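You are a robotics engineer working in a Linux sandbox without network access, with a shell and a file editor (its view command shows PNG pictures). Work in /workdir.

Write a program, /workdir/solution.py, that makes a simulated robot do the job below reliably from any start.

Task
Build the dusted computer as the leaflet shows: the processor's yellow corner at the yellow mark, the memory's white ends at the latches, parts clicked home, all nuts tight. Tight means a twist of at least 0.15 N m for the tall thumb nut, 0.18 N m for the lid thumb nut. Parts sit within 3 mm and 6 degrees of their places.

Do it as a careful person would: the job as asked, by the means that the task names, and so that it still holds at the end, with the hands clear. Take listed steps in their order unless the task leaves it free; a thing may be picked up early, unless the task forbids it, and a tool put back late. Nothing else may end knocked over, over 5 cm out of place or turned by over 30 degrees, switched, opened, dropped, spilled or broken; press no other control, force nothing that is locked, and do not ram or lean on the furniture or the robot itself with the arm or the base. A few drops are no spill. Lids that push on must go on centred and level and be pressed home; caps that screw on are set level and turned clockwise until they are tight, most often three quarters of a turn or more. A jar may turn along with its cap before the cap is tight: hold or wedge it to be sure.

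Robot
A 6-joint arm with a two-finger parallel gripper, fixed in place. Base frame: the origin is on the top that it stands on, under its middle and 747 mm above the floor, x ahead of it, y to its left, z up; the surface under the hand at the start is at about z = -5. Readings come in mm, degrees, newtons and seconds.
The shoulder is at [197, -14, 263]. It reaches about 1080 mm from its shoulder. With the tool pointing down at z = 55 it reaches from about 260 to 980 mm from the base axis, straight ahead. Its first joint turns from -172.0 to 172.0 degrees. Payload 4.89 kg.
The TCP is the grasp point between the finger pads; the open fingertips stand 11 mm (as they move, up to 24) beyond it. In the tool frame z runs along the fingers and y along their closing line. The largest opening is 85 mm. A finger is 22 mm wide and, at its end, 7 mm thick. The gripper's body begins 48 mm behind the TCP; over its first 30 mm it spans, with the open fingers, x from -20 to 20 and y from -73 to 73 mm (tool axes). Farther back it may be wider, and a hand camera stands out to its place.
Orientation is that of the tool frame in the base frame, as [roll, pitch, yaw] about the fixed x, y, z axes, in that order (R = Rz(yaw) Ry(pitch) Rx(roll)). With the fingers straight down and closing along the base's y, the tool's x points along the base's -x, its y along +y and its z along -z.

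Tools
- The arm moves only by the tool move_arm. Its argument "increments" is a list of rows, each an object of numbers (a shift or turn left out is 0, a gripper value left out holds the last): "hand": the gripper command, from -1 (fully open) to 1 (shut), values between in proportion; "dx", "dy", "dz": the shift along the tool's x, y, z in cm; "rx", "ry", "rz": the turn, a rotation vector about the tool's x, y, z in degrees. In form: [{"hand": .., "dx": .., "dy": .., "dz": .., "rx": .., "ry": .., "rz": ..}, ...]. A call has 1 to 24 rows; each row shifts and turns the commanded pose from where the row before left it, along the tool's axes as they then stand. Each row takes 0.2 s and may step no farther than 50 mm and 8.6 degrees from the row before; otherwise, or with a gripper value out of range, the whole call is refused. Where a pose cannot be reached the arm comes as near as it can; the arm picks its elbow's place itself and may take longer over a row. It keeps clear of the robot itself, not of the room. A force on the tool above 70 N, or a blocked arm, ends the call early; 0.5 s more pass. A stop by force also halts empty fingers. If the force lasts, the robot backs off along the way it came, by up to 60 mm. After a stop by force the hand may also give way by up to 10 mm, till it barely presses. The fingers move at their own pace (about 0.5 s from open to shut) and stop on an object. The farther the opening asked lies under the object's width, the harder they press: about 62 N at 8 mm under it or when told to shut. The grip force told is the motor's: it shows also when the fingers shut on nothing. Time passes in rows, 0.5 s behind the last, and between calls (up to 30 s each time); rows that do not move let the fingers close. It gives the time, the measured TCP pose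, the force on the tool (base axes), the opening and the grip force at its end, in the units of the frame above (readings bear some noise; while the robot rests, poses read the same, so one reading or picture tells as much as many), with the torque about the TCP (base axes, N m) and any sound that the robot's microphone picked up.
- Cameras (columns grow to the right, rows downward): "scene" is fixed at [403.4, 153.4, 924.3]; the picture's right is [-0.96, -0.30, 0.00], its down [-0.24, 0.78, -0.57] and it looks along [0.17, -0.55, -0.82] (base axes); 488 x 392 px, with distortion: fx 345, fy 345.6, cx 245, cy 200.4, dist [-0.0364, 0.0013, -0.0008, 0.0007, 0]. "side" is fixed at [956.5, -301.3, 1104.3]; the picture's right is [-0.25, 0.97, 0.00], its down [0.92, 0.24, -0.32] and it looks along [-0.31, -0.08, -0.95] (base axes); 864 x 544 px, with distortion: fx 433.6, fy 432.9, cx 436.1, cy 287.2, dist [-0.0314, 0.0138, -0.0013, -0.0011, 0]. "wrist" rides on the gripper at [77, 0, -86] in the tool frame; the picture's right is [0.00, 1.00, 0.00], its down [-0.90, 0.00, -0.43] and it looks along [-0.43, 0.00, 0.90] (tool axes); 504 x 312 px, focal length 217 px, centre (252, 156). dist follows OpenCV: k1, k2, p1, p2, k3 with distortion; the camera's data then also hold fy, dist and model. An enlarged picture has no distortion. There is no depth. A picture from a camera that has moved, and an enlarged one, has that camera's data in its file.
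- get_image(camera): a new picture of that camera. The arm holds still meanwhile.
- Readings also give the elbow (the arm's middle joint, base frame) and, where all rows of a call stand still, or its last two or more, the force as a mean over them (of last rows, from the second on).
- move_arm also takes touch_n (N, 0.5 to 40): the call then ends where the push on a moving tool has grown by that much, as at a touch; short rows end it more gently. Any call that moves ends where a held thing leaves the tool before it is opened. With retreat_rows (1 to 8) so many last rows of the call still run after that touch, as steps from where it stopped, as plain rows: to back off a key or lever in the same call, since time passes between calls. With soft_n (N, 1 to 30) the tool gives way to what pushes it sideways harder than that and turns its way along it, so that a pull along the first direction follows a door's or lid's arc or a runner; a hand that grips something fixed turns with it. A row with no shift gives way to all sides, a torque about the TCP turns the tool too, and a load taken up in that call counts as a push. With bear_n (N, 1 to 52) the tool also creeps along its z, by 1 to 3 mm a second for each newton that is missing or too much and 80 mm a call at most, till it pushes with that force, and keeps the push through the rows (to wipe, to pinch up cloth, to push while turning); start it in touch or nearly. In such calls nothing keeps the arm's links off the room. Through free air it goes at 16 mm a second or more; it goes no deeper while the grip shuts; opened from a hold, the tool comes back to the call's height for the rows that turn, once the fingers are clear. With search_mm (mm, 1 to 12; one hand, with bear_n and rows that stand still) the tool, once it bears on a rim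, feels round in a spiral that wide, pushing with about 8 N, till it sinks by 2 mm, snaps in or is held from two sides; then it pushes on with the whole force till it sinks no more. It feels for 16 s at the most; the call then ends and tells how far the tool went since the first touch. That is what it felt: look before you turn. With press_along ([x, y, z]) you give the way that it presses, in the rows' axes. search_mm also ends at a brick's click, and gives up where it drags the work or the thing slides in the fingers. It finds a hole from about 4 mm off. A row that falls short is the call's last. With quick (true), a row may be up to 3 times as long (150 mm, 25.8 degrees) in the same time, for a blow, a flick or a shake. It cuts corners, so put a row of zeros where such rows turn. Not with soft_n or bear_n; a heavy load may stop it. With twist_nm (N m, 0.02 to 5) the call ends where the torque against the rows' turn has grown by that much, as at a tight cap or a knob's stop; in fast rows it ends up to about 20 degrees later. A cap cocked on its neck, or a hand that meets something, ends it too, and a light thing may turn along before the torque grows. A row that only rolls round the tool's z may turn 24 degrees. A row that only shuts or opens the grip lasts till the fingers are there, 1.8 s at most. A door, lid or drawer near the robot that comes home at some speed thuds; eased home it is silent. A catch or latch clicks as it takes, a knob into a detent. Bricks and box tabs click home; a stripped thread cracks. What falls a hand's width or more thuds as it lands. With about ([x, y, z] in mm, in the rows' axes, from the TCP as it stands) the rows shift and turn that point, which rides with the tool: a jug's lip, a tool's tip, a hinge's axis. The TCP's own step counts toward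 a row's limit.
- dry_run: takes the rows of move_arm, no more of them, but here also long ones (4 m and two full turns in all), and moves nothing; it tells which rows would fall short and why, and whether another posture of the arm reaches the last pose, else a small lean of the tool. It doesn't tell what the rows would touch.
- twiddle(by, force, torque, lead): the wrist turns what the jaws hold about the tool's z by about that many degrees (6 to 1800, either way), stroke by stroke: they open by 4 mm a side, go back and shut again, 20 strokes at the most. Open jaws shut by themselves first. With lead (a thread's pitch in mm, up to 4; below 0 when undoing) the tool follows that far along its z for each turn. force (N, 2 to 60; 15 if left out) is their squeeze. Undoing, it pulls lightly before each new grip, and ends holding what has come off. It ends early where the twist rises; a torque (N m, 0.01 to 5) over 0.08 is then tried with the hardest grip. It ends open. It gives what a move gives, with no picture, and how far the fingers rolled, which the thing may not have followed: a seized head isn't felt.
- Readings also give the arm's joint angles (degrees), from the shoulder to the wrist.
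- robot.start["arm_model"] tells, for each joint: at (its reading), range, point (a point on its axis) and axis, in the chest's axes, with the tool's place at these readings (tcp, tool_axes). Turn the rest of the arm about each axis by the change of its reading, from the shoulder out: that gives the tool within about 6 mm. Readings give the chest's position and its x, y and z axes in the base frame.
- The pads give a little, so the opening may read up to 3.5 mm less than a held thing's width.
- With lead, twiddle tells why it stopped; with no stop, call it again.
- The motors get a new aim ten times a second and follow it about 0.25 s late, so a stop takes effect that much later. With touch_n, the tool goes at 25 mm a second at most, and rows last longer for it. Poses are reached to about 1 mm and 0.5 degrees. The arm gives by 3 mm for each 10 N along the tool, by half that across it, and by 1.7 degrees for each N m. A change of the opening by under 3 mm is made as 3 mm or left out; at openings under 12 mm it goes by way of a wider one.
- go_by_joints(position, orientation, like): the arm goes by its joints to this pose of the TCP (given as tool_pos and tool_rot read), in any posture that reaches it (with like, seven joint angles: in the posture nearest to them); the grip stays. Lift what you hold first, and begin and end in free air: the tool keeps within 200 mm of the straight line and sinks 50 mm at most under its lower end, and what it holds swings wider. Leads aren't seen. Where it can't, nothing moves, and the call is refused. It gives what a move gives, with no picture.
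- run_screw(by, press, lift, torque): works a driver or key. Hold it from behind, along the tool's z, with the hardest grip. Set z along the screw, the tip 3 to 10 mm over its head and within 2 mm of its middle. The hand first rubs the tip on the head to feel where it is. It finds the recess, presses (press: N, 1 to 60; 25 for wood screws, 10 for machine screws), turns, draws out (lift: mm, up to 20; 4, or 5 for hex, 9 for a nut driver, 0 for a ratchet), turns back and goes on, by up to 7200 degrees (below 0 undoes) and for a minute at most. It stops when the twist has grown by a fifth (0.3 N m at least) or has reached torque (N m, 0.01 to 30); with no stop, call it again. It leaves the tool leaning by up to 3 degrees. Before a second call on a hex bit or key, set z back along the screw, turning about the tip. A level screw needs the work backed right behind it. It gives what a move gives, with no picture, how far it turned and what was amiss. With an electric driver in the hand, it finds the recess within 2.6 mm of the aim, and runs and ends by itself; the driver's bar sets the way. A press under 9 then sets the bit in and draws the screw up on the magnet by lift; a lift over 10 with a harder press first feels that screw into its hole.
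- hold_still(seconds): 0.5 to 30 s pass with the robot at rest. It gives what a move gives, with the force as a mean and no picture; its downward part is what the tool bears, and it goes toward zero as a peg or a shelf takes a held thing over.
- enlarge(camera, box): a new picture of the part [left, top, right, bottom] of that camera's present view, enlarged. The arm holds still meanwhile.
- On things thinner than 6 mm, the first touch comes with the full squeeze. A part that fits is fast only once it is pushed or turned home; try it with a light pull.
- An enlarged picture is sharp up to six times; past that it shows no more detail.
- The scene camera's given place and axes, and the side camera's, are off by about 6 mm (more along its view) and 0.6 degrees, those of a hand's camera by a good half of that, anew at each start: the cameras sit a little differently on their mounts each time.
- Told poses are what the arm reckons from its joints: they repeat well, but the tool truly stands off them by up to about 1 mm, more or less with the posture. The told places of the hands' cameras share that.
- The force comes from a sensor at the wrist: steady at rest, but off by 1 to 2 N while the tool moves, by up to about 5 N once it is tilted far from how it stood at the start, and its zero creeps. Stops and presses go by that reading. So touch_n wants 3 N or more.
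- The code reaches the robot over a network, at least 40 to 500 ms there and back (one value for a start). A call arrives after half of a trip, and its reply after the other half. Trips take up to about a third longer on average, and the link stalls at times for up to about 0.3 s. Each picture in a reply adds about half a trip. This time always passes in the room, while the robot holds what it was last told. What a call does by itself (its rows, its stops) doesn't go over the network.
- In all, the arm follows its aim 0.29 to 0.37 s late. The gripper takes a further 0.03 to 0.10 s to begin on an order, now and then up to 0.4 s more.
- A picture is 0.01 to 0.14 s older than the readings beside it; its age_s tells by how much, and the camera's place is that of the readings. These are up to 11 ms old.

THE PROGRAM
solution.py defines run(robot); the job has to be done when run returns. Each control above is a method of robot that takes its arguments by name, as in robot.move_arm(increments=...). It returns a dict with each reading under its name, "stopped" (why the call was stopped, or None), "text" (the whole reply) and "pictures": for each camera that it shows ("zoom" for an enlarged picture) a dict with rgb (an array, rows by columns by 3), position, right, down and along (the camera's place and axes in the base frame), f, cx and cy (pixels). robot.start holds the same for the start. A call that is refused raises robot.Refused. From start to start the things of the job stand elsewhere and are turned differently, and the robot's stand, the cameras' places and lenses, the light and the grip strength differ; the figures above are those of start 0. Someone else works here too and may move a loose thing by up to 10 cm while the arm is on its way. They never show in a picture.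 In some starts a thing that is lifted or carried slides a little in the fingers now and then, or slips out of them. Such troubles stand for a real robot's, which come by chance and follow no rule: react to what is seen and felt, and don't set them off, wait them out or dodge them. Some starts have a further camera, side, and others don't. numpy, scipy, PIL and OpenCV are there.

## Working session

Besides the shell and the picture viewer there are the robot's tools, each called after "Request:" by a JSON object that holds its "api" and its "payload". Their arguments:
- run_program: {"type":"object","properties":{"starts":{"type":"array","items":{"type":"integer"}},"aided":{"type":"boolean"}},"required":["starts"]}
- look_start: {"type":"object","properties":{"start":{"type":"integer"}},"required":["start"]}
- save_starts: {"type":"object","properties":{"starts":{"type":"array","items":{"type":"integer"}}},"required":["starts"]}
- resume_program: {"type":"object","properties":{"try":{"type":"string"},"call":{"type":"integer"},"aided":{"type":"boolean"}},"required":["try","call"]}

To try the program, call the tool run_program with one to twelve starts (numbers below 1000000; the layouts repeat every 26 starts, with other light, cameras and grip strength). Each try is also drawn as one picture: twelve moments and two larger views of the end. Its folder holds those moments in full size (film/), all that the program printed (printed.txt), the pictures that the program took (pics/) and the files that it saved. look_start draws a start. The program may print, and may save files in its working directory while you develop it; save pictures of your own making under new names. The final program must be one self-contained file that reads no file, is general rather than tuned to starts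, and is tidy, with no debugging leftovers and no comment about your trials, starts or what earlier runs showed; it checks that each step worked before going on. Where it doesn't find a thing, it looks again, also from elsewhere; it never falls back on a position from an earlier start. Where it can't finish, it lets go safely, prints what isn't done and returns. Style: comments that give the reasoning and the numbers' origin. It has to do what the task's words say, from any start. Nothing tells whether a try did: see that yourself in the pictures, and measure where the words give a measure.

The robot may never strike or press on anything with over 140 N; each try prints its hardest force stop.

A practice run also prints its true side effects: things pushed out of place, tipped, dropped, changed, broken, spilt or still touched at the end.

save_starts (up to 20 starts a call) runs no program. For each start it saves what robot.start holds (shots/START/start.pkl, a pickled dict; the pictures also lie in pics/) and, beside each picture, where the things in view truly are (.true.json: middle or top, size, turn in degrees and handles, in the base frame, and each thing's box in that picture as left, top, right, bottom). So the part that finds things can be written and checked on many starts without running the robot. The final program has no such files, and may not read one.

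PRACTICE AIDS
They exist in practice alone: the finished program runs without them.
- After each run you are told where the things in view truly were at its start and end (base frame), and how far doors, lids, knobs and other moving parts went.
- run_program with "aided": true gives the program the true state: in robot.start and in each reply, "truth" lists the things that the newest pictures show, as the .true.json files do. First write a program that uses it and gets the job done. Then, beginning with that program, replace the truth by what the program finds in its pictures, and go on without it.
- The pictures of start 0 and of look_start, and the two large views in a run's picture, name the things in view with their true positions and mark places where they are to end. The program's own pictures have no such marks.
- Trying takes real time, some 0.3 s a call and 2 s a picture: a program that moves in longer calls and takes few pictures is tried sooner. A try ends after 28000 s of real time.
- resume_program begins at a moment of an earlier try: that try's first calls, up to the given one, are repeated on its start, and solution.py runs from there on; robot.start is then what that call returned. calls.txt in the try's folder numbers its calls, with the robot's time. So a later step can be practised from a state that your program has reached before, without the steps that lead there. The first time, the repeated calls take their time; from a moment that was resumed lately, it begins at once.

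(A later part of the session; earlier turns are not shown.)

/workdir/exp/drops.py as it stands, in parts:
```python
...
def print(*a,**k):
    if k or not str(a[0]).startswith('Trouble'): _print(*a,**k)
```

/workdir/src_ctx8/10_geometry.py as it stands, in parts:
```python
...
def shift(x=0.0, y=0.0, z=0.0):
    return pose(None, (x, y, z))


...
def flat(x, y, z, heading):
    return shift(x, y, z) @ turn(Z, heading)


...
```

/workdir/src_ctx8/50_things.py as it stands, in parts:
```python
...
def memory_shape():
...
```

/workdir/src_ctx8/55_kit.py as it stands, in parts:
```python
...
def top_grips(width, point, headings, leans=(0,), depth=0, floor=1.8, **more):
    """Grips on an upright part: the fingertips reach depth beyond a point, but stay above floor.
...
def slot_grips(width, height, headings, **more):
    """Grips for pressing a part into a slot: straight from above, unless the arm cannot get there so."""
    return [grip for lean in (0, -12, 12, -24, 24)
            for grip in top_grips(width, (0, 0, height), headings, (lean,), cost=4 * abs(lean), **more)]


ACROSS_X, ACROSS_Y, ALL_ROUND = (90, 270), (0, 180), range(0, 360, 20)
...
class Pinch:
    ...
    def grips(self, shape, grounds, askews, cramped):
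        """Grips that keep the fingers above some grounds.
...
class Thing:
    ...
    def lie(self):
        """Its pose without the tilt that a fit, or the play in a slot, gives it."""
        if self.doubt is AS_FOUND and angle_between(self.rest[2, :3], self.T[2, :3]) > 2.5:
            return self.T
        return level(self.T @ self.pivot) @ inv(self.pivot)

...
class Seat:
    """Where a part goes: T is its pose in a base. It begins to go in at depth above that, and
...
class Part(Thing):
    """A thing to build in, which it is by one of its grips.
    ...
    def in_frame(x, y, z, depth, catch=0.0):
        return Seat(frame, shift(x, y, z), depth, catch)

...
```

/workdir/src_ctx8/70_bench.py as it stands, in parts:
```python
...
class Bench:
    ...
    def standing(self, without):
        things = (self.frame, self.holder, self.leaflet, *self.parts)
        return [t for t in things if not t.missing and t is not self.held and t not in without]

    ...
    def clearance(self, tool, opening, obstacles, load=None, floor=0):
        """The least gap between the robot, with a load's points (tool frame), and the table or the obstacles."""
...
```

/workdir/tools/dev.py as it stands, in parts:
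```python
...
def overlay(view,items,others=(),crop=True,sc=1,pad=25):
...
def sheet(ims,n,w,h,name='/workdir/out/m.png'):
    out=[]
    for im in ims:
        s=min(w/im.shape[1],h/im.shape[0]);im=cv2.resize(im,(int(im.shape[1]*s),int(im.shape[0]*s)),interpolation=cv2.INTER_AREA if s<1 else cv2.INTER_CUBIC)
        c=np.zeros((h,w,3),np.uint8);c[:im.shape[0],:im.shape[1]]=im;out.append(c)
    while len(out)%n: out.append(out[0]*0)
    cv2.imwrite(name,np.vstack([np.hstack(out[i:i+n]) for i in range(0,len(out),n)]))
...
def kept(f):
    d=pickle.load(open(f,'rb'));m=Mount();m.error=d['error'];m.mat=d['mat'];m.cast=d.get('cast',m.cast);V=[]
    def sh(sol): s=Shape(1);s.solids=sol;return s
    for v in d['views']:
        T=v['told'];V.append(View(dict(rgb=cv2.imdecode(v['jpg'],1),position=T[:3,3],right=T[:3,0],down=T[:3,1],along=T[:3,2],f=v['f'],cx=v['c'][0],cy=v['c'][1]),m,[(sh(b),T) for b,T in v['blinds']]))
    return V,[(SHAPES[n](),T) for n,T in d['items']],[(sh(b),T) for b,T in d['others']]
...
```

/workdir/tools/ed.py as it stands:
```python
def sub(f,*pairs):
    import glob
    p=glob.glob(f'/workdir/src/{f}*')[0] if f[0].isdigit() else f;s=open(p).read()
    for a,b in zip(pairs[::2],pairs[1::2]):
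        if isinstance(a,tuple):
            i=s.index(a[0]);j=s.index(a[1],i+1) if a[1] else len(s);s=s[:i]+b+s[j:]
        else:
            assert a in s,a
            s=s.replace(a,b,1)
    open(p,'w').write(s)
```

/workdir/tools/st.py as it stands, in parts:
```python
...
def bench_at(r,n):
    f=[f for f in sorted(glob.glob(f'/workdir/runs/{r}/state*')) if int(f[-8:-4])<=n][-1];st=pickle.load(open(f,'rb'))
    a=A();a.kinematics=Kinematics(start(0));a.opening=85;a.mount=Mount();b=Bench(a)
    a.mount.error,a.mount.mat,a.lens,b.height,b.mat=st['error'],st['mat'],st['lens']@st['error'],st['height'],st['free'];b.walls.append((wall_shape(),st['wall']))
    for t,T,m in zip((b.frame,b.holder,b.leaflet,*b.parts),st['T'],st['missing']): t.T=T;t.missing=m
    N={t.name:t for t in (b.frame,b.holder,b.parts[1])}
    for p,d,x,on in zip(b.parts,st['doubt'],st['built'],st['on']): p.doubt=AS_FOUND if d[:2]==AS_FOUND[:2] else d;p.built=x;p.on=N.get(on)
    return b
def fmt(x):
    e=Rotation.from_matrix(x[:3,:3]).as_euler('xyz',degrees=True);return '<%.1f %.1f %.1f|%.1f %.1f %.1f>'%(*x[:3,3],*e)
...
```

```bash
cd /workdir && cat > /tmp/h1.py <<'E'
exec(open('/workdir/tools/st.py').read())
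ims=[]
for f,k in [('036_start117/v0641_look',-1),('036_start117/v0679_stock',1),('036_start117/v0679_stock',4),('036_start117/v0689_look',-1),('036_start117/v0703_seat',-1),('036_start117/v0726_seat',-1)]:
    V,I,O=kept(f'/workdir/runs/{f}.pkl')
    ims.append(overlay(V[k],I,(),False,1,80) if I else V[k].rgb[...,::-1])
sheet(ims,3,600,450)
E
python3 /tmp/h1.py; grep -E "^(71[2-9]|72[0-9]|73[01]) " runs/036_start117/log.txt | grep move | cut -c1-150; grep -n "height" runs/036_start117/log.txt | awk -F: '$1>560 && $1<1010' | cut -d: -f2 | tr '\n' ';'
```

```text
712   . move_ 3 t856 <-50.1 181.6 19.6|0.1 0.0 89.7> F [0.30 0.10 0.00] w 7.00 65.40
713   . move_ 3 t858 <-49.4 181.7 19.4|0.1 0.0 89.7> F [0.30 -0.00 -0.50] w 6.70 65.10
714   . move_ 3 t859 <-49.1 181.7 18.5|-0.5 -0.2 89.7> F [0.00 0.20 -0.30] w 6.70 65.90
715   . move_ 3 t860 <-49.0 180.8 19.4|-0.1 -0.1 89.7> F [0.10 0.40 -0.40] w 6.70 65.00
716   . move_ 3 t862 <-49.1 180.7 19.2|-0.1 -0.1 89.7> F [0.10 0.70 -0.30] w 6.70 65.40
717   . move_ 3 t863 <-49.5 181.3 19.7|-0.1 -0.1 89.7> F [0.50 0.60 -0.30] w 6.70 65.80
718   . move_ 21 touch_n=3.50 t866 <-49.3 181.5 8.5|-0.1 -0.1 89.7> F [-0.20 0.10 0.40] w 6.70 65.90 stopped in row 13: the force on the tool changed 
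719   . move_ 3 touch_n=8 t867 <-49.2 181.3 21.5|-0.1 -0.1 89.7> F [0.00 0.50 -1.00] w 6.70 65.40
727   . move_ 3 t871 <-49.8 181.0 18.9|-0.1 -0.0 89.7> F [0.10 0.70 -0.60] w 6.70 64.90
728   . move_ 3 t872 <-49.1 181.5 19.0|-0.1 -0.0 89.7> F [0.50 0.40 -0.60] w 6.70 65.50
729   . move_ 3 t873 <-49.2 181.3 19.9|-0.1 -0.0 89.7> F [0.10 0.40 -0.20] w 6.70 65.60
730   . move_ 3 t875 <-49.2 181.2 19.5|-0.1 -0.0 89.7> F [0.20 0.40 -0.10] w 6.70 65.20
731   . move_ 21 touch_n=3.50 t878 <-48.9 181.1 8.5|-0.1 -0.0 89.7> F [0.60 0.20 0.60] w 6.70 65.20 stopped in row 13: the force on the tool changed b
718 height 0 5.32;731 height 1 5.34;748 height 2 5.58;765 height 3 5.34;779 height 4 5.35;794 height 5 5.46;805 height 6 5.25;816 height 7 5.35;827 height 8 11.97;841 height 9 5.04;897 height 0 5.39;908 height 1 5.61;924 height 2 5.60;941 height 3 5.73;953 height 4 5.74;963 height 5 5.54;974 height 6 5.64;991 height 7 5.52;1008 height 8 11.92;1019 height 9 12.92;1076 height 0 15.63;1093 height 1 10.82;1103 height 2 15.80;1115 height 3 10.49;1125 height 4 16.06;1138 height 5 15.58;1155 height 6 15.37;1172 height 7 12.06;1183 height 8 7.83;1194 height 9 8.23;
```

View /workdir/out/m.png

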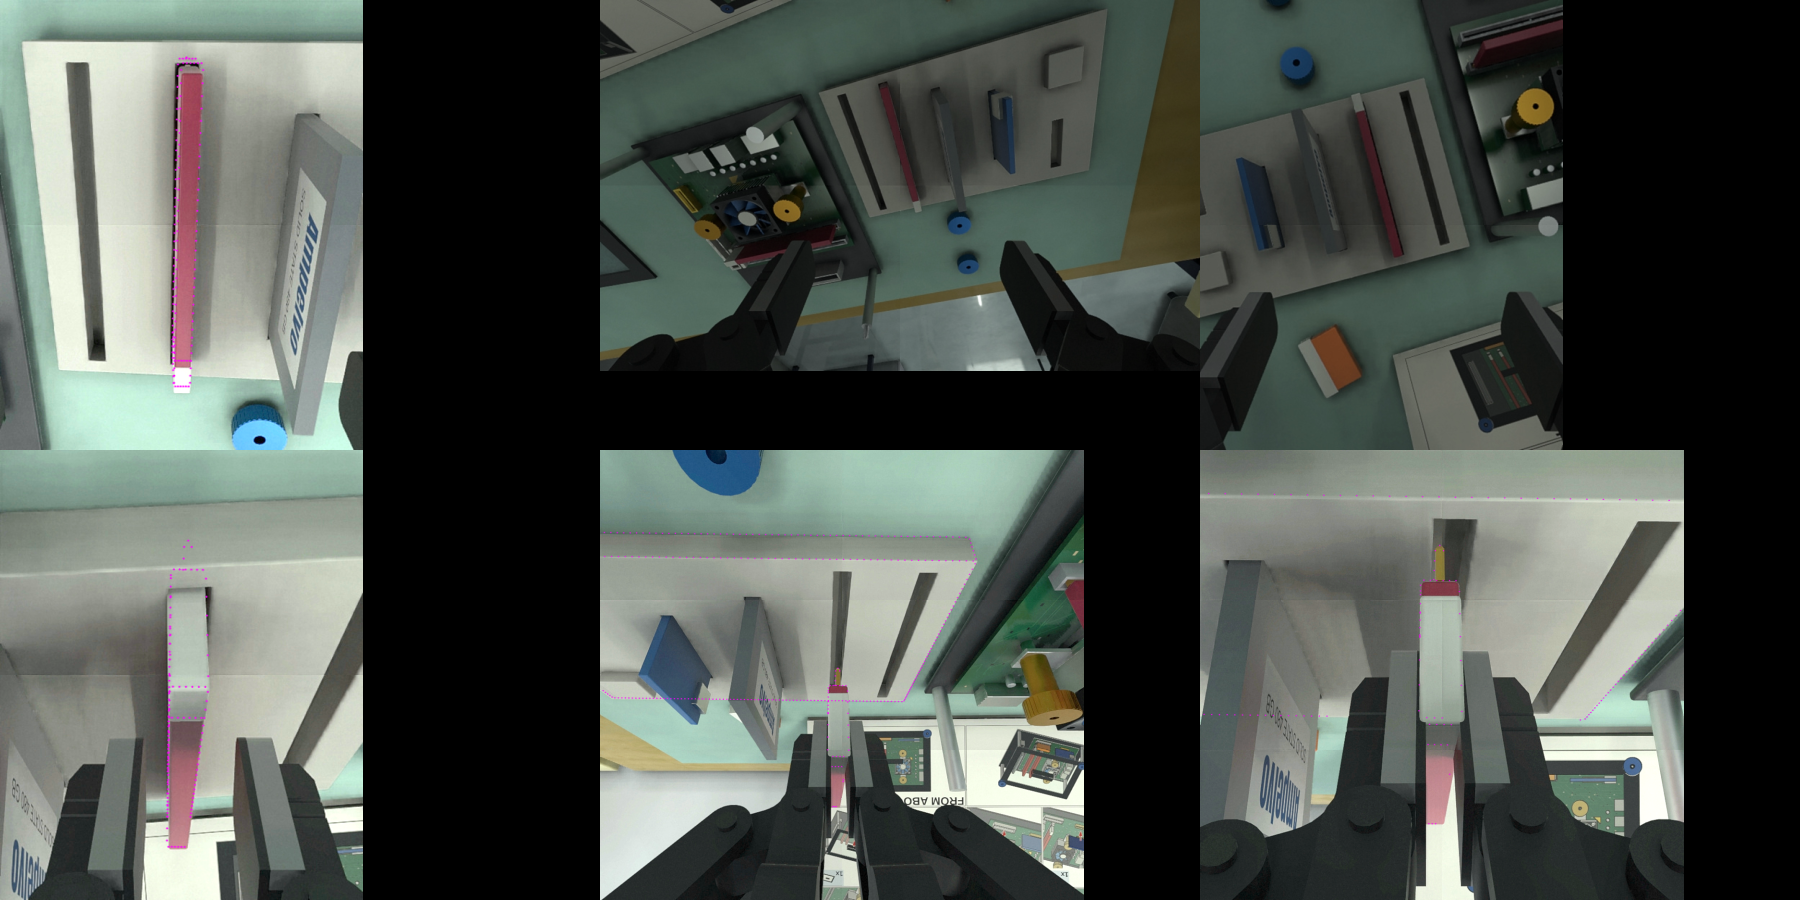

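```bash
cd /workdir && cat src/70_bench.py
```

```text
# ------------------------------------------------------------------- bench

TRAVEL_MARGIN = 20  # mm that the arm keeps from everything on its way
UNSEEN_HEIGHT = 40  # of a loose part, which someone may have put anywhere
MOST_BEND = 157.5  # of the elbow; beyond it the wrist meets the shoulder
MOST_SPLAY = 135  # of the wrist; from about 145 degrees on the open hand meets the forearm
LEAST_GAP = 0.3  # between the fingers and what lies beside a part
NO_WAY = (np.inf, None, None)
EASY_REACH = (340, 900)  # from the first joint


def first(entry):
    return entry[0]


def leaning_cost(tool):
    return angle_between(tool[:3, 2], -Z) ** 2 / 60


class Bench:
    """Where things are, and how the arm gets about among them."""

    def __init__(self, arm):
        self.arm = arm
        self.frame = Thing("frame", frame_shape())
        self.holder = Thing("holder", holder_shape())
        self.parts = kit(self.frame, self.holder)
        self.lid = next(part for part in self.parts if part.name == "lid")
        self.leaflet = Thing("leaflet", leaflet_shape(), bulk=leaflet_bulk())
        self.walls = [(stand_shape(), UPRIGHT)]  # these have their margins built in
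        self.height = -5.0  # of the mat, as the task tells it, till it has been measured
        self.mat = None  # its pose and half its size
        self.held, self.in_hand = None, None
        self.mishaps = []  # tool poses at which a step has failed

    def standing(self, without):
        things = (self.frame, self.holder, self.leaflet, *self.parts)
        return [t for t in things if not t.missing and t is not self.held and t not in without]

    def obstacles(self, *without):
        """The shapes and poses of what is in the arm's way."""
        return [(t.bulk, t.T) for t in self.standing(without)]

    def screens(self, *without):
        """The same for what is in the camera's way, which the lid's pane is not."""
        return [(t.shape if t.shape.solids else t.bulk, t.T) for t in self.standing(without)]

    def load(self, thing):
        """A thing and all that it carries."""
        return [thing, *(t for part in self.parts if part.on is thing for t in self.load(part))]

    def move(self, thing, T):
        """Note a new pose for a thing, and for all that it carries."""
        for part in self.load(thing)[1:]:
            part.T = T @ inv(thing.T) @ part.T
        thing.T, thing.missing = T, False

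    def carrier(self, part):
        """The frame or the holder if a part lies on it, else None."""
        for base in (self.frame, self.holder):
            if (abs(apply(inv(base.T), part.middle)) < base.corners()[-1])[:2].all():
                return base
        return None

    def clearance(self, tool, opening, obstacles, load=None, floor=0):
        """The least gap between the robot, with a load's points (tool frame), and the table or the obstacles."""
        solution = self.arm.kinematics.solve(tool)
        if solution is None or solution[1] < 3 or solution[0][3] > MOST_BEND or solution[0][5] > MOST_SPLAY:
            return -np.inf
        balls = hand_balls(round(opening))
        if load is not None:
            balls = np.vstack([balls, np.c_[load, np.zeros(len(load))]])
        # The links are known less well than the hand, so they count as 10 mm thicker.
        links = [np.c_[np.linspace(a, b, 2 + int(norm(b - a) / 40)), np.full(2 + int(norm(b - a) / 40), radius + 10)]
                 for a, b, radius in solution[2]]
        balls = np.vstack([np.c_[apply(tool, balls[:, :3]), balls[:, 3]], *links])
        # The hand must be able to open wherever it is, or the arm would swerve to keep clear of the robot.
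        wide = np.vstack([balls, np.c_[apply(tool, hand_balls(OPEN)[::3, :3]), hand_balls(OPEN)[::3, 3]]])
        if any((wall.distance(apply(inv(T), wide[:, :3])) < wide[:, 3]).any() for wall, T in self.walls):
            return -np.inf
        gaps = balls[:, 2] - self.height - floor
        for shape, T in obstacles:
            local = apply(inv(T), balls[:, :3])
            if (norm(local) - balls[:, 3]).min() < shape.extent + 2 * TRAVEL_MARGIN:
                gaps = np.minimum(gaps, shape.distance(local))
        return (gaps - balls[:, 3]).min()

    def is_free(self, tool, margin=TRAVEL_MARGIN):
        load = apply(self.in_hand, self.held.shape.points[::3]) if self.held else None
        return self.clearance(tool, self.arm.opening, self.obstacles(), load, UNSEEN_HEIGHT) > margin

    def free_above(self, tool):
        """The nearest free pose above a pose; at the end of its reach the arm has to draw in as it rises."""
        inward = unit((self.arm.kinematics.root - tool[:3, 3]) * (1, 1, 0))
        tools = (shift(*rise * way) @ tool for way in (Z, Z + inward / 2) for rise in range(0, 350, 10))
        return next((T for T in tools if self.is_free(T, TRAVEL_MARGIN + 5)), tool)

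    def route(self, start, goal):
        """Rows from one free pose to another: straight in the joints, with the arm raised as need be."""
        kinematics = self.arm.kinematics
        ends = [kinematics.solve(T) for T in (start, goal)]
        if None in ends:
            return None
        begin, end = ends[0][0], ends[1][0]
        # The wrist makes up for the shoulder and the elbow, so that the tool keeps its lean.
        raisings = [-np.array([0, shoulder, 0, elbow, shoulder + elbow, 0, 0])
                    for shoulder, elbow in ((0, 0), (8, 0), (0, 14), (16, 0), (26, 0), (0, 30), (40, 0))]
        for up, down in sorted(itertools.product(raisings, repeat=2), key=lambda pair: -np.sum(pair)):
            rows = []
            for a, b in itertools.pairwise((begin, begin + up, end + down, end)):
                for count in itertools.count(int(abs(b - a).max() / ROW_DEGREES + 0.999)):
                    leg = [kinematics.tool_at(joints) for joints in np.linspace(a, b, count + 1)]
                    if all(np.less(apart(*pair), (ROW_MM, ROW_DEGREES)).all() for pair in itertools.pairwise(leg)):
                        break
                rows += leg[1:]
            if all(self.is_free(T) for T in rows):
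                return rows
        return None

    def travel(self, goal):
        """Up into free air, across, and down to a pose."""
        start, end = self.free_above(self.arm.aim), self.free_above(goal)
        rows = self.route(start, end)
        if rows is None:
            raise Trouble("there is no free way for the arm")
        rows = [self.arm.aim, *straight(self.arm.aim, start, 25), *rows]
        if not (self.arm.follow(rows[1:]) and self.arm.follow(straight(end, goal, 10), touch_n=6)):
            reached = np.argmin([sum(apart(self.arm.tool, T)) for T in rows])
            self.arm.line(rows[max(reached - 1, 0)])
            raise Trouble("the arm was stopped on its way")

    def effort(self, tool, start=None):
        """The largest turn of a joint on the way to a pose."""
        here, there = map(self.arm.kinematics.solve, (self.arm.tool if start is None else start, tool))
        return abs(here[0] - there[0]).max() if here and there else np.inf

    def awkwardness(self, part, tool, opening):
        """What speaks against having the hand at a part with a tool pose: infinite if it cannot get there."""
        obstacles, tightness, strain = self.obstacles(part), 0, 0
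        for rise in (2.5, 9, 25, 60):
            gap = self.clearance(shift(z=rise) @ tool, opening, obstacles)
            if gap < LEAST_GAP:
                return np.inf
            joints, spare, _ = self.arm.kinematics.solve(shift(z=rise) @ tool)
            tightness += 1.5 * max(0, min(rise, 8) - gap) ** 1.5 + 50 * (gap < 1.5)
            strain = max(strain, max(0, 20 - spare, 3 * (joints[3] - 150)) + max(0, abs(joints[6]) - 150) / 2)
        mishaps = sum(np.less(apart(tool, mishap), (15, 20)).all() for mishap in self.mishaps)
        return tightness + strain + leaning_cost(tool) + 40 * mishaps

    def picks(self, part, choice, T, rest=UPRIGHT):
        """Six grips, turned differently, for taking a part from a pose to a rest, as (cost, grip), best first."""
        def least_cost(grip):
            return grip.cost + leaning_cost(T @ grip.T) + leaning_cost(rest @ grip.T)

        picks = []
        for grip in sorted(choice, key=least_cost):
            alike = [pick for pick in picks if apart(grip.coming, pick[1].coming)[1] < 4]
            if least_cost(grip) < min(map(first, alike + picks[5:]), default=np.inf) - 2:
                cost = grip.cost + self.awkwardness(part, T @ grip.coming, grip.opening) + leaning_cost(rest @ grip.T)
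                if cost < min(map(first, alike), default=np.inf):
                    picks = sorted([(cost, grip), *(pick for pick in picks if pick not in alike)], key=first)[:6]
        return [(cost - leaning_cost(rest @ grip.T), grip) for cost, grip in picks]

    def ways(self, part, T, picks, seats):
        """All (cost, grip, seat) for taking a part from a pose to one of some seats."""
        ways = [(cost + self.awkwardness(part, seat.pose @ grip.T, grip.opening)
                 + self.effort(seat.pose @ grip.T, T @ grip.coming) / 20, grip, seat)
                for (cost, grip), seat in itertools.product(picks, seats)]
        return [way for way in ways if way[0] < np.inf]

    def direct_way(self, part, T):
        """The best way to build a part in from a pose, or NO_WAY."""
        if T[2, 2] < 0.8:
            return NO_WAY
        return min(self.ways(part, T, self.picks(part, part.grips, T), part.seats), key=first, default=NO_WAY)

    def inland(self, points):
        """How far each point is inside the mat's rim."""
        T, half = self.mat
        return (half - abs(apply(inv(T), points)[:, :2])).min(1)

    def room(self, part, points):
        """How far each point is from other things and from the mat's rim."""
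        gaps = [shape.distance(apply(inv(T), points)) for shape, T in self.obstacles(part) + self.walls]
        return np.min([self.inland(points), *gaps], axis=0)

    def stretch(self, points):
        """How far points are out of easy reach."""
        distance = norm((points - self.arm.kinematics.root)[..., :2])
        return abs(distance - np.clip(distance, *EASY_REACH))

    def free_spots(self, part, near):
        """Places on the mat in easy reach, roomy ones near a point first."""
        spots = lattice(*[np.arange(-600, 600, 20)] * 2, (0,)) + (*self.frame.T[:2, 3], self.height)
        spots = spots[self.stretch(spots) == 0]
        room, chosen = self.room(part, spots), []
        for k in np.argsort(norm(spots - near) / 15 - np.minimum(room, 75)):
            if room[k] > 25 and len(chosen) < 12 and all(norm(spots[k] - spot) > 50 for spot in chosen):
                chosen.append(spots[k])
        return chosen

    def ways_down(self, part, T, picks, rest):
        """Ways to put a part down in a rest, roughly the best first."""
        if part.berth is not None and rest is UPRIGHT:
            yield from sorted(self.ways(part, T, picks, [part.berth, part.berth.turned(180)]), key=first)
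        elif picks:
            spots = self.free_spots(part, T[:3, 3])
            for some in (spots[:2], spots[2:6], spots[6:]):
                poses = [flat(*spot, heading) @ rest for spot in some for heading in range(0, 360, 30)]
                seats = [Seat(None, P, 0) for P in poses if self.room(part, apply(P, part.shape.points[::9])).min() > 8]
                yield from sorted(self.ways(part, T, picks, seats), key=first)

    def way_round(self, part, T, may_shift=True, cramped=False):
        """The best way to put a part down in a handier rest, or else a handier place, or NO_WAY."""
        for rest in part.rests[:part.rank(T) + may_shift]:
            depth = part.berth.depth if part.berth is not None and rest is UPRIGHT else 0
            picks, tried = self.picks(part, part.fetching_grips(T, rest, depth, cramped), T, rest), set()
            for cost, grip, seat in self.ways_down(part, T, picks, rest):
                if seat not in tried and len(tried) < 40:
                    tried.add(seat)
                    if (tips_over(rest) or self.direct_way(part, seat.pose) is not NO_WAY
                            or self.way_round(part, seat.pose, False) is not NO_WAY):
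                        return cost, grip, seat
        return NO_WAY

    def way(self, part, T):
        """The best next step with a part from a pose: to build it in, or else to put it down better."""
        way = self.direct_way(part, T)
        return self.way_round(part, T) if way is NO_WAY else way

    def touches(self, part):
        """Tool poses that put the shut fingertips on top of a part, as (cost, point touched, tool)."""
        points, normals = part.shape.skin(300)
        top, touches, tried = normals @ part.T[2, :3] > 0.7, [], []
        for point, normal in zip(points[top], normals[top]):
            brink = part.shape.distance(point + 7 * np.cross(normal, [X, -X, Y, -Y, Z, -Z])).max()
            point = apply(part.T, point)
            if brink < 4 and all(norm(point - other) > part.shape.extent / 4 for other in tried):
                tried.append(point)
                turns = [(bearing(self.frame.T[:3, 0]) + heading, 0) for heading in range(0, 360, 45)]
                turns += [(bearing(point - self.arm.kinematics.root), lean) for lean in (20, 40, 55)]
                tools = [flat(*point, heading) @ turn(X, 180) @ turn(Y, lean)
                         @ shift(x=HALF_PAD * (lean > 0), z=-fingertip(0)) for heading, lean in turns]
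                touches += [(5 * brink + self.awkwardness(part, tool, 0), point, tool) for tool in tools
                            if self.clearance(shift(z=8) @ tool, 0, [(part.shape, part.T)]) > 1]
        return [touch for touch in touches if touch[0] < np.inf]

    def way_out(self, part):
        """How to draw a part that cannot be gripped to a roomier or nearer place: a tool pose on it, and a shift."""
        obstacles, points, pulls = self.obstacles(part), apply(part.T, part.shape.points), []

        def gap(pull):
            return min(shape.distance(apply(inv(T), points + pull)).min() for shape, T in obstacles)

        least_gap = np.clip(gap(0), -2, 0) - 1.5  # since a fit may be sunk a little into what it lies on
        for heading in range(0, 360, 30):
            for length in range(10, 250, 10):
                pull = length * (self.frame.T @ turn(Z, heading))[:3, 0]
                if gap(pull) < least_gap or self.inland([part.middle + pull]) < min(10, self.inland([part.middle])):
                    break
                if length % 30 == 0:
                    next_cost = min(self.way(part, shift(*pull) @ part.lie)[0], 400)
                    pulls.append((next_cost + self.stretch(part.middle + pull) - min(gap(pull), 40) + length / 2, pull))
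        DEV.log("pulls", sorted((round(c), *np.round(self.frame.T[:3, :2].T @ p)) for c, p in pulls)[:6])
        touches = self.touches(part)
        for _, pull in sorted(pulls, key=first):
            # A part follows straight if it is drawn by a point ahead of its middle.
            ahead = part.middle + part.shape.extent / 3 * unit(pull)
            for _, _, tool in sorted(touches, key=lambda touch: touch[0] + norm(touch[1] - ahead) / 2)[:40]:
                if all(self.clearance(shift(z=2) @ T, 0, obstacles) > 1 for T in straight(tool, shift(*pull) @ tool, 10)):
                    return tool, pull
        raise Trouble("the hand cannot get at it")
```

```bash
cd /workdir && cat src/55_kit.py
```

```text
# ------------------------------------------------------------------- grips

OPEN = 85  # the jaws' widest opening
HALF_PAD = 11  # half the width of a finger
MOST_LEAN = 72  # of the tool; beyond it the wrist comes too near the table


class Grip:
    """A way to hold a part. T is the tool's pose in the part's frame.

    The jaws come with spare mm of room. If they come askew, they turn the part straight as they shut.
    """

    def __init__(self, fingertips, width, spare=12, cost=0, askew=0):
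        self.T = fingertips @ shift(z=-fingertip(width))
        self.coming = turn(Z, askew) @ self.T
        self.width, self.opening, self.cost = width, min(width + spare + abs(askew), OPEN), cost + 5 * abs(askew)


def top_grips(width, point, headings, leans=(0,), depth=0, floor=1.8, **more):
    """Grips on an upright part: the fingertips reach depth beyond a point, but stay above floor.

    A heading is the camera's side, and a lean tips the fingers that way.
    """
    grips = []
    for heading, lean in itertools.product(headings, leans):
        tips = turn(Z, heading) @ shift(*point) @ turn(X, 180) @ turn(Y, lean) @ shift(z=depth)
        tips[2, 3] = max(tips[2, 3], floor + HALF_PAD * abs(tips[2, 0]))
        grips.append(Grip(tips, width, **more))
    return grips


def slot_grips(width, height, headings, **more):
    """Grips for pressing a part into a slot: straight from above, unless the arm cannot get there so."""
    return [grip for lean in (0, -12, 12, -24, 24)
            for grip in top_grips(width, (0, 0, height), headings, (lean,), cost=4 * abs(lean), **more)]


ACROSS_X, ACROSS_Y, ALL_ROUND = (90, 270), (0, 180), range(0, 360, 20)
# Beyond 926 mm from its first joint, and close to it, the arm only gets there with the tool leaning.
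FORWARD = (0, *range(10, 71, 5))
LEANS = (*FORWARD, *range(-10, -51, -5))


class Pinch:
    """Two opposite faces of a part. They are those across the y of a box with a pose T and a size."""

    def __init__(self, T, size):
        self.T, self.size = T, np.array(size, float)

    def grips(self, shape, grounds, askews, cramped):
        """Grips that keep the fingers above some grounds.

        A ground is a row that, times a point of the part, gives the point's height above that ground.
        For a cramped place there are many more grips, and the jaws come less wide open.
        """
        grounds, width = np.array(grounds) @ self.T, self.size[1]
        face = self.size * lattice(np.arange(-0.475, 0.5, 0.05), (0,), np.arange(-0.475, 0.5, 0.05))
        whole = self.size[0] * self.size[2]
        spare, spacing, steps = (6.5, 1.5, 11) if cramped else (11, max(8, self.size[::2].max() / 4), 7)
        steps = np.linspace(-0.5, 0.5, steps)
        for tool in (turn(Y, angle) for angle in range(0, 360, 15 if cramped else 5)):
            side, way = tool[:3, 0], tool[:3, 2]
            if max(angle_between(way, -ground[:3]) for ground in grounds) > MOST_LEAN:
                continue
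            tips = self.size * lattice(steps, (0,), steps)
            for *up, offset in grounds:
                lowest = tips @ up + offset - HALF_PAD * abs(side @ up) - (width / 2 + 7) * abs(up[1])
                tips += np.outer(np.maximum(-lowest, 0), (up[0], 0, up[2])) / (1 - up[1] ** 2)
            offsets = face - tips[:, None]
            area = whole * ((abs(offsets @ side) < HALF_PAD) & (abs(offsets @ way + 15) < 15)).mean(1)
            # A grip is the better the more the pads cover, up to 150 square mm, and the nearer it is to the middle.
            costs = 30 * np.maximum(1 - area / min(150, 0.7 * whole), 0) + norm(tips - 4 * way) / 4
            costs[area < 6] = np.inf
            while costs.min() < 42 and (cramped or (costs < np.inf).mean() > 1 / 8):
                tip, cost = tips[costs.argmin()], costs.min()
                costs[norm(tips - tip) < spacing] = np.inf
                for flip in (0, 180):
                    grips = [Grip(self.T @ shift(*tip) @ tool @ turn(Z, flip), width, spare, cost, askew)
                             for askew in askews]
                    balls = hand_balls(width)
                    if (shape.distance(apply(grips[0].T, balls[:, :3])) > balls[:, 3] - 0.6).all():
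                        yield from grips


def box_pinches(middle, size, axes):
    orders = [np.roll([0, 1, 2], 1 - "xyz".index(axis)) for axis in axes]
    return [Pinch(pose(np.eye(3)[:, order], middle), np.array(size)[order]) for order in orders]


def round_pinches(width, foot, top):
    return [Pinch(flat(0, 0, (foot + top) / 2, heading), (0.4 * width, width, top - foot))
            for heading in range(0, 180, 30)]


# --------------------------------------------------------------------- kit

# How far a thing may be from where it is thought to be: along and about its x, y and z.
ON_THE_MAT = (4, 4, 1.5, 0.03, 0.03, 5)  # or beside it, 2 mm lower
AS_FOUND = (1.5, 1.5, 0.1, 0.3, 0.3, 1.5)
ON_THE_PEDESTAL = (3, 3, 0.3, 0.03, 0.03, 4)
LEANING_IN_X, LEANING_IN_Y = (0.5, 1.5, 0.1, 0.02, 4, 0.5), (1.5, 0.5, 0.1, 4, 0.02, 0.5)  # in the holder's slots
ANY_TURN = 1  # the period of a round thing
UPRIGHT = np.eye(4)
TIPPING = 0.36  # the slant at which the processor, set on its edge, tips face up by itself


def tips_over(rest):
    return np.isclose(rest[2, 2], TIPPING / np.hypot(1, TIPPING))


class Thing:
    """Something on the table; T is the pose in which it was last seen.

    period is the turn about its z after which it is the same. It can rest upright or with one of its
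    own directions ups upward; rests are the poses that it then has on a level plane.
    """

    def __init__(self, name, shape, period=360, ups=(), usual=0, bulk=None):
        self.name, self.shape, self.period, self.bulk = name, shape, period, bulk or shape
        self.rests = [UPRIGHT]
        for up in ups:
            tipped = turn(X, 180) if up[2] == -1 else turn(unit(np.cross(up, Z)), angle_between(up, Z))
            middle = apply(tipped, self.corners().mean(0))
            self.rests.append(shift(*-middle[:2], -apply(tipped, shape.points)[:, 2].min()) @ tipped)
        self.usual = self.rests[usual]
        self.T, self.missing, self.doubt = None, True, ON_THE_MAT
        self.on = None  # the thing that carries it

    def corners(self, margin=0.0):
        """The corners of a box round it, in its own frame."""
        return lattice(*zip(self.shape.points.min(0) - margin, self.shape.points.max(0) + margin))

    def rank(self, T):
        """The number of the rest that is nearest to a pose."""
        return int(np.argmax([rest[2, :3] @ T[2, :3] for rest in self.rests]))

    @property
    def rest(self):
        return self.rests[self.rank(self.T)]

    @property
    def pivot(self):
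        """The point about which it leans if it stands in a slot, with the axes of its rest."""
        return inv(self.rest) @ shift(z=10)

    @property
    def lie(self):
        """Its pose without the tilt that a fit, or the play in a slot, gives it."""
        if self.doubt is AS_FOUND and angle_between(self.rest[2, :3], self.T[2, :3]) > 2.5:
            return self.T
        return level(self.T @ self.pivot) @ inv(self.pivot)

    @property
    def middle(self):
        return apply(self.T, self.corners().mean(0))


class Seat:
    """Where a part goes: T is its pose in a base. It begins to go in at depth above that, and
    meets resistance at catch above it at the most."""

    def __init__(self, base, T, depth, catch=0.0):
        self.base, self.T, self.depth, self.catch = base, T, depth, catch

    def turned(self, angle):
        return Seat(self.base, self.T @ turn(Z, angle), self.depth, self.catch)

    @property
    def pose(self):
        return self.T if self.base is None else self.base.T @ self.T


class Part(Thing):
    """A thing to build in, which it is by one of its grips.

    If it lies so that none of these can be had, it is taken by one of its pinches and put down in a better
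    place or rest. berth is its seat in the holder, and play how exactly it sits there. pitch is a nut's, and
    contacts is the height of a board's thin lower rim.
    """

    def __init__(self, name, shape, seat, grips, pinches, berth=None, play=None, snaps=False, pitch=0, contacts=0,
                 **more):
        super().__init__(name, shape, **more)
        self.seat, self.grips, self.pinches = seat, grips, pinches
        self.berth, self.play, self.snaps, self.pitch, self.contacts = berth, play, snaps, pitch, contacts
        self.built = False

    @property
    def seats(self):
        """Its seat in each turn in which it fits."""
        return [self.seat.turned(angle) for angle in range(0, 360, max(self.period, 30))]

    def seat_reached(self):
        """The seat that it is in, or only has to be pressed or turned into; else None."""
        for seat in self.seats:
            miss = to_twist(inv(seat.pose) @ self.T)
            if (norm(miss[:2]) < 2 and miss[2] < seat.catch + 2 and norm(miss[3:5]) < 6
                    and abs(miss[5]) < (16 if self.period == ANY_TURN else 5)):
                return seat
        return None

    def is_berthed(self):
        """Whether it is in its place in the holder, if perhaps leaning."""
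        if self.berth is None:
            return False
        distance, angle = apart(self.berth.pose @ self.pivot, self.T @ self.pivot)
        return distance < 4 and angle < 4 + 1.5 * self.berth.depth

    def fetching_grips(self, T, rest, depth, cramped):
        """Grips for taking it from a pose and putting it down in a rest, depth deep in a slot."""
        heights = apply(T, self.shape.points)[:, 2]
        floor = min(1.8, 0.15 * np.ptp(heights))
        grounds = [T[2] - (0, 0, 0, heights.min() + floor), rest[2] - (0, 0, 0, depth + floor)]
        askews = (0, -7, 7, -14, 14, -21, 21) if T[2, 2] > 0.99 and self.period != ANY_TURN and not cramped else (0,)
        return [grip for pinch in self.pinches for grip in pinch.grips(self.shape, grounds, askews, cramped)]


def kit(frame, holder):
    """The parts in the order of the leaflet. Their rests are listed from the handiest to the least handy."""
    def in_frame(x, y, z, depth, catch=0.0):
        return Seat(frame, shift(x, y, z), depth, catch)

    def in_holder(x, heading=0):
        return Seat(holder, flat(x, 0, 3, heading), 13)

    sides = (X, -X, Y, -Y, -Z)
    # The gaps between the socket's guides are no wider than a finger, but a leaning finger's corner fits in.
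    processor = Part("processor", processor_shape(), in_frame(-40, 18, 21, 3),
                     top_grips(37.5, (5.3, 0, 0), ACROSS_X + ACROSS_Y, (13, 25), floor=-0.8, spare=10),
                     box_pinches((0, 0, 0.9), (37.5, 37.5, 1.8), "xy"),
                     Seat(holder, shift(90, 40, 25), 0), ON_THE_PEDESTAL,
                     ups=[*(unit(side + TIPPING * Z) for side in sides[:4]), -Z])
    sink = Part("heat sink", sink_shape(), in_frame(-40, 18, 25.6, 17),
                top_grips(51.8, (0, 0, 17), ACROSS_X, FORWARD, depth=6),
                box_pinches((0, 0, 14), (51.8, 52, 20), "xy"), period=180, ups=(X, -X, -Z))
    tall_nuts = [Part("tall nut", tall_nut_shape(), in_frame(-40, y, 28.5, 14.1, 4.5),
                      top_grips(24.9, (0, 0, 27.5), ALL_ROUND), round_pinches(24.9, 26, 37) + round_pinches(14, 0, 14),
                      pitch=0.7, period=ANY_TURN, ups=((0.978, 0, 0.208), -Z), usual=1)  # on the rims of head and foot
                 for y in (-26, 62)]
    fan = Part("fan", fan_shape(), Seat(sink, shift(z=24.1), 5, 5),
               top_grips(49.9, (0, 0, 7), ACROSS_X + ACROSS_Y, FORWARD, depth=4),
               box_pinches((0, 0, 7), (49.9, 49.9, 13.8), "xy"), snaps=True, period=90, ups=sides)
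    sticks = [Part("memory stick", memory_shape(), in_frame(x, 12, 18, 11, 7.5),
                   slot_grips(7.1, 20, ACROSS_X, spare=7),
                   box_pinches((0, 0, 22), (7.1, 133, 24), "x") + box_pinches((0, 0, 17), (4, 120, 34), "z"),
                   in_holder(berth), LEANING_IN_X, snaps=True, contacts=7.5, ups=(Y, -Y, X, -X, -Z))
              for x, berth in ((18, -104), (44, -64))]
    card = Part("network card", card_shape(), in_frame(-60, -70, 18, 6.5, 7.5), slot_grips(4.9, 32, ACROSS_Y),
                box_pinches((0, 0, 29), (69.5, 4.9, 42), "xy") + box_pinches((0, 0, 25), (25, 3, 49.7), "z"),
                in_holder(30, -90), LEANING_IN_Y, snaps=True, contacts=8, ups=sides)
    power = Part("power module", power_shape(), in_frame(22, -75, 18, 9, 9.5),
                 top_grips(48, (0, 0, 21), ACROSS_X, spare=8),
                 box_pinches((0, 0, 24), (48, 10, 24), "xy") + box_pinches((0, 0, 18), (48, 8.4, 35.9), "z"),
                 snaps=True, period=180, ups=(Y, -Y, X, -X, -Z), usual=1)
    drive = Part("drive", drive_shape(), in_frame(94, 0, 12, 20, 2), slot_grips(7, 50, ACROSS_X),
                 box_pinches((0, 0, 35), (7, 99.8, 69.9), "xz"),
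                 in_holder(-20), LEANING_IN_X, snaps=True, period=180, ups=(Y, -Y, X, -X, -Z))
    handle = dict(point=(0, 0, 18), leans=LEANS, floor=6.5)
    lid = Part("lid", lid_shape(), in_frame(0, 0, 90, 14),
               [grip for askew in (0, -6, 6)
                for grip in top_grips(16, headings=ACROSS_Y, depth=8, spare=16, cost=15 * abs(askew), askew=askew, **handle)]
               + top_grips(79, headings=ACROSS_X, cost=60, **handle),
               box_pinches((0, 0, 17), (79, 16, 21), "xy"), period=180, bulk=lid_bulk())
    lid_nuts = [Part("lid nut", lid_nut_shape(), in_frame(120 * side, 90 * side, 94, 10, 3.3),
                     top_grips(28, (0, 0, 4.5), ALL_ROUND), round_pinches(28, 4.2, 15),
                     pitch=1.0, period=ANY_TURN, ups=(X, -Z)) for side in (1, -1)]
    return [processor, sink, *tall_nuts, fan, *sticks, card, power, drive, lid, *lid_nuts]
```

```bash
cd /workdir && for r in runs/036_* runs/032_*; do echo -n "$r: "; grep -A1 "===== memory" $r/log.txt | grep " way " | awk '{printf "%s ", $3}'; echo; done; sed -n '/^def finger_links/,$p' src/50_things.py; cat > /tmp/h2.py <<'E'
exec(open('/workdir/tools/st.py').read())
b=bench_at('036_start117',636);p=b.parts[6]
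for g in p.grips[:6]:
    tool=p.lie@g.coming
    print(fmt(g.T),[(t.name,round(b.clearance(shift(z=r)@tool,g.opening,[(t.bulk,t.T)]),1)) for t in b.standing([p]) for r in (2.5,9) if b.clearance(shift(z=r)@tool,g.opening,[(t.bulk,t.T)])<8])
E
python3 /tmp/h2.py
```

```text
runs/036_start114: 3.92 76.22 
runs/036_start117: 5.25 139.40 
runs/036_start120: 1.78 74.23 
runs/036_start123: 4.10 76.54 
runs/036_start125: 3.45 75.79 
runs/036_start129: 3.91 76.35 
runs/032_start114: 3.92 75.99 
runs/032_start116: 1.46 73.92 
runs/032_start117: 5.10 77.79 
runs/032_start118: 
runs/032_start119: 
runs/032_start120: 
runs/032_start122: 1.57 73.96 
runs/032_start123: 
runs/032_start125: 3.44 75.81 
runs/032_start126: 1.68 74.24 
runs/032_start127: 5.47 78.22 
runs/032_start129: 3.90 76.31 
def finger_links(opening):
    """One finger's links as (from, to) in the tool's y and z, with their half width in x."""
    knuckle = np.array([opening / 2 + 7.5, fingertip(opening) - 43])
    joint = knuckle + (17.5, -7)
    return ((knuckle, np.array([13, -77]), 19.5), (knuckle, joint, 14),
            (joint, np.array([60, -65 - opening / 4]), 13))


def hand_shape(opening):
    """The fingers as the hand's camera sees them, in the tool frame."""
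    s = Shape(1)
    tip = fingertip(opening)
    for side in (-1, 1):
        s.solid(0, side * (opening / 2 + 3.6), 22, 7.2, tip - 37.5, tip)
        s.solid(0, side * (opening / 2 + 10.5), 15, 7.5, tip - 40, tip - 5.5)
        for a, b, half_width in finger_links(opening):
            for y, z in np.linspace(a, b, 2 + int(norm(b - a) / 15)):
                s.solid(0, side * y, 2 * half_width, 17, z - 9, z + 9)
    return s


@lru_cache(maxsize=None)
def hand_balls(opening):
    """The hand as balls (x, y, z, radius) in the tool frame."""
    tip = fingertip(opening)
    finger = [lattice((-11, 11), opening / 2 + np.array([0, 7]), tip - np.array([0, 10, 20]), (0,)),  # its edges
              lattice((-7.5, 0, 7.5), (opening / 2 + 3.5,), tip - np.arange(3.5, 38, 7.5), (3.5,)),
              lattice((-3.5, 3.5), (opening / 2 + 10.5,), tip - np.arange(10, 38, 8), (3.5,))]
    for a, b, half_width in finger_links(opening):
        for y, z in np.linspace(a, b, 2 + int(norm(b - a) / 12)):
            finger.append(lattice((7 - half_width, half_width - 7), (y,), (z,), (7,)))
    finger = np.vstack(finger)
    body = [lattice((0,), (-26, 0, 26), (-80, -95), (17,)), lattice((0,), (-12, 12), (-63,), (16,)),
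            lattice((0,), (0,), (-122, -145), (42,)), lattice((-42,), (-9, 9), (-95, -108), (18,)),
            [(81, 0, -97, 22), (55, 0, -112, 10)]]  # palm, motor, its side box, camera on its bracket
    return np.vstack([finger, finger * (1, -1, 1, 1), *body])


<-0.0 0.0 44.7|180.0 0.0 90.0> [('holder', np.float64(7.1)), ('drive', np.float64(0.8)), ('drive', np.float64(3.4))]
<0.0 -0.0 44.7|180.0 0.0 -90.0> [('holder', np.float64(7.1)), ('drive', np.float64(0.8)), ('drive', np.float64(3.4))]
<-0.0 5.1 44.2|180.0 12.0 90.0> [('holder', np.float64(4.8)), ('drive', np.float64(-1.5)), ('drive', np.float64(2.5))]
<0.0 -5.1 44.2|-180.0 12.0 -90.0> [('holder', np.float64(5.0)), ('drive', np.float64(-1.2)), ('drive', np.float64(2.6))]
<-0.0 -5.1 44.2|180.0 -12.0 90.0> [('holder', np.float64(5.0)), ('drive', np.float64(-1.2)), ('drive', np.float64(2.6))]
<0.0 5.1 44.2|-180.0 -12.0 -90.0> [('holder', np.float64(4.8)), ('drive', np.float64(-1.5)), ('drive', np.float64(2.5))]
```

```bash
cd /workdir && cat > /tmp/e1.py <<'E'
exec(open('/workdir/tools/ed.py').read())
sub('55','        return Seat(holder, flat(x, 0, 3, heading), 13)','        return Seat(holder, flat(x, 0, 3, heading), 13, 4.5)',
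'''    sticks = [Part("memory stick", memory_shape(), in_frame(x, 12, 18, 11, 7.5),
                   slot_grips(7.1, 20, ACROSS_X, spare=7),''','''    # In the holder the hand's knuckle only just clears the drive, so there is a higher grip in reserve.
    sticks = [Part("memory stick", memory_shape(), in_frame(x, 12, 18, 11, 7.5),
                   slot_grips(7.1, 20, ACROSS_X, spare=7) + top_grips(7.1, (0, 0, 25), ACROSS_X, spare=7, cost=90),''')
E
python3 /tmp/e1.py; sed -n 1120,1200p runs/036_start117/log.txt | grep -v "move_ [0-9]* t[0-9]" | grep -v " check " | cut -c1-175; echo; sed -n 462,490p runs/036_start129/log.txt | grep -v "move_ [0-9]* t[0-9]" | cut -c1-175
```

```text
1327   . move_ 7 touch_n=5 t1447 <-58.6 -69.2 123.3|-180.0 0.1 -180.0> F [0.90 0.80 0.20] w 16.60 0.00
1328 ===== power module real 1552
1328 way 0.96 <0.0 18.0 24.0|90.0 90.0 0.0> <403.0 -362.5 -3.3|90.0 0.0 120.0>
1332 refit power module <430.3 -340.0 -3.3|90.0 0.0 107.2> sup 0.97 334 merit 0.96 err [-0.51 0.30 -0.26] by [2.53 1.85 0.04 -0.01 -0.00 -0.25]
1334   . move_ 12 touch_n=6 t1460 <-185.6 255.0 45.9|-179.8 -0.1 104.0> F [1.10 1.20 1.10] w 59.20 0.10
1336 refit power module <430.2 -340.0 -3.0|90.0 -0.0 107.3> sup 0.81 674 merit 0.75 err [-0.63 0.31 0.04] by [0.04 0.11 0.30 -0.03 -0.00 0.00]
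1340   . move_ 6 touch_n=5 t1467 <-186.1 255.8 23.7|179.9 -0.1 104.2> F [0.50 1.10 0.50] w 59.20 0.10
1344   . move_ 5 touch_n=8 t1472 <-191.7 279.3 31.4|90.0 -0.1 14.2> F [0.70 1.00 -0.20] w 48.10 65.20
1352 refit power module <402.4 -362.3 65.8|89.6 -0.0 120.1> sup 0.48 296 merit 0.28 err [-0.01 -0.26 -0.03] by [-0.05 0.18 -0.02 0.00 -0.02 -0.30]
1352 refit power module <402.8 -361.6 64.7|88.6 0.0 120.1> sup 0.62 314 merit 0.38 err [0.41 0.38 -0.80] by [-0.69 0.52 0.65 0.00 -1.07 -0.29]
1352 refit power module <403.6 -360.6 63.0|87.4 0.0 120.2> sup 0.72 306 merit 0.44 err [1.11 1.47 -2.19] by [-1.79 1.12 1.93 0.00 -2.19 -0.33]
1352 in hand 3
1353   . move_ 13 touch_n=4 t1480 <-212.0 307.9 10.2|89.7 -0.0 26.7> F [0.70 0.70 0.60] w 48.10 64.90
1354   . move_ 9 touch_n=3.50 t1482 <-212.3 307.9 5.6|89.7 -0.0 26.7> F [0.50 0.80 1.00] w 48.10 65.60 stopped in row 7: the force on the tool changed by as much as was asked;
1354 height 0 0.21
1356   . move_ 7 touch_n=5 t1486 <-201.0 286.4 74.1|180.0 0.2 116.7> F [0.70 0.70 -0.10] w 59.60 0.10
1357 ===== power module real 1578
1357 way 101.33 <0.0 20.4 31.3|180.0 -70.0 -90.0> <398.5 -353.6 -8.3|0.0 0.0 120.0>
1362 refit power module <402.6 -361.8 -3.6|90.0 -0.0 120.3> sup 0.91 314 merit 0.91 err [-0.87 0.29 -0.63] by [0.81 -0.19 -0.64 -0.02 -0.00 0.40]
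1364   . move_ 11 touch_n=6 t1501 <-197.0 280.2 46.8|-179.9 20.3 -63.1> F [-0.40 0.90 1.10] w 59.20 0.10
1366 refit power module <402.6 -361.8 -3.6|90.0 -0.0 120.3> sup 0.47 615 merit 0.26 err [62.13 -37.71 -0.63] by [-0.00 0.00 -0.00 -0.02 -0.00 -0.00]
1366 TROUBLE power module the power module was not where it should be
1366 ===== power module real 1587
1367   . move_ 9 touch_n=12 t1507 <-197.3 280.6 116.9|-180.0 20.3 -63.1> F [0.30 1.30 0.40] w 59.20 0.00
1409 ===== stock real 1608
1409 locate power module <340.1 -324.1 -2.9|89.9 -0.3 120.1> sup 0.87 2477 merit 0.86 err [-0.33 -0.02 0.17]
1409 way 148.93 <0.0 20.0 25.8|180.0 50.0 90.0> <358.5 -353.6 -8.3|0.0 0.0 120.0>
1413 refit power module <340.3 -322.9 -2.7|90.2 -0.3 120.1> sup 1.00 269 merit 1.00 err [-0.12 1.15 0.27] by [0.90 -0.80 0.10 0.28 -0.03 -0.04]
1415   . move_ 5 touch_n=6 t1557 <-157.8 345.0 47.8|-179.7 -40.1 116.9> F [-1.00 1.80 0.90] w 59.20 0.00
1418 refit power module <340.3 -322.9 -2.6|90.4 -0.3 120.1> sup 0.88 538 merit 0.87 err [-0.08 1.17 0.29] by [-0.01 -0.06 0.02 0.24 -0.04 -0.02]
1419   . move_ 6 touch_n=5 t1560 <-158.2 344.7 28.1|179.5 -40.1 117.3> F [-0.80 1.40 1.20] w 59.20 0.00 stopped in row 6: the force on the tool changed by as much as was asked
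1419 TROUBLE power module the fingers met something beside it
1419 ===== power module real 1630
1420   . move_ 8 touch_n=12 t1563 <-157.0 345.5 87.5|179.6 -40.1 117.3> F [-0.90 1.70 0.90] w 59.20 0.00
1459 ===== stock real 1648
1459 way 0.38 <0.0 19.7 18.0|90.0 0.0 -0.0> <343.0 -362.5 -3.3|90.0 0.0 120.0>
1463 refit power module <341.0 -323.2 -2.6|90.8 -0.8 120.1> sup 0.97 460 merit 0.97 err [0.53 0.83 0.17] by [-0.63 -0.40 -0.11 0.44 -0.41 0.03]

670   . move_ 7 touch_n=5 t753 <-40.3 18.7 122.3|180.0 0.4 -90.5> F [-0.00 -0.20 -0.50] w 62.30 0.00
671 ===== memory stick real 698
671 way 3.91 <0.0 -0.0 44.7|180.0 0.0 -90.0> <18.0 12.0 18.0|0.0 0.0 0.0>
673 refit holder <506.3 -201.3 -2.3|0.0 -0.0 -173.6> sup 0.99 335 merit 0.99 err [-0.67 0.66 0.16] by [-0.52 -0.01 -0.01 0.01 0.00 0.04]
676 refit memory stick <610.0 -190.2 0.6|0.0 2.1 -173.4> sup 0.67 89 merit 0.67 err [-0.60 0.73 -0.36] by [0.08 0.45 0.00 -0.00 2.10 0.19]
678   . move_ 5 touch_n=6 t763 <37.6 -142.3 71.0|-180.0 -0.3 -177.0> F [0.40 -0.60 -0.30] w 14.40 0.00
681 refit memory stick <610.1 -190.2 0.6|0.0 2.2 -173.4> sup 0.59 182 merit 0.59 err [-0.55 0.70 -0.37] by [-0.06 0.03 -0.01 -0.00 0.12 0.01]
681 TROUBLE memory stick the memory stick was not where it should be
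681 ===== memory stick real 705
682   . move_ 3 touch_n=12 t766 <37.3 -142.5 90.9|-180.0 -0.2 -177.0> F [0.30 0.10 -0.40] w 14.40 0.00
722 ===== stock real 725
722 check frame <749.6 -143.7 -2.7|-0.1 0.0 -86.7> sup 0.77 7598 merit 0.00 err [-0.35 0.28 -0.72]
722 check holder <506.3 -201.8 -2.3|-0.0 -0.0 -173.6> sup 0.85 1966 merit 0.00 err [-0.68 0.22 0.22]
722 check processor <765.8 -102.9 18.1|0.2 0.1 -87.2> sup 0.00 0 merit 0.00 err [-0.19 0.06 -0.38]
722 check heat sink <765.7 -102.7 23.9|-0.5 0.4 -87.2> sup 0.66 1141 merit 0.00 err [-1.12 0.23 0.90]
```

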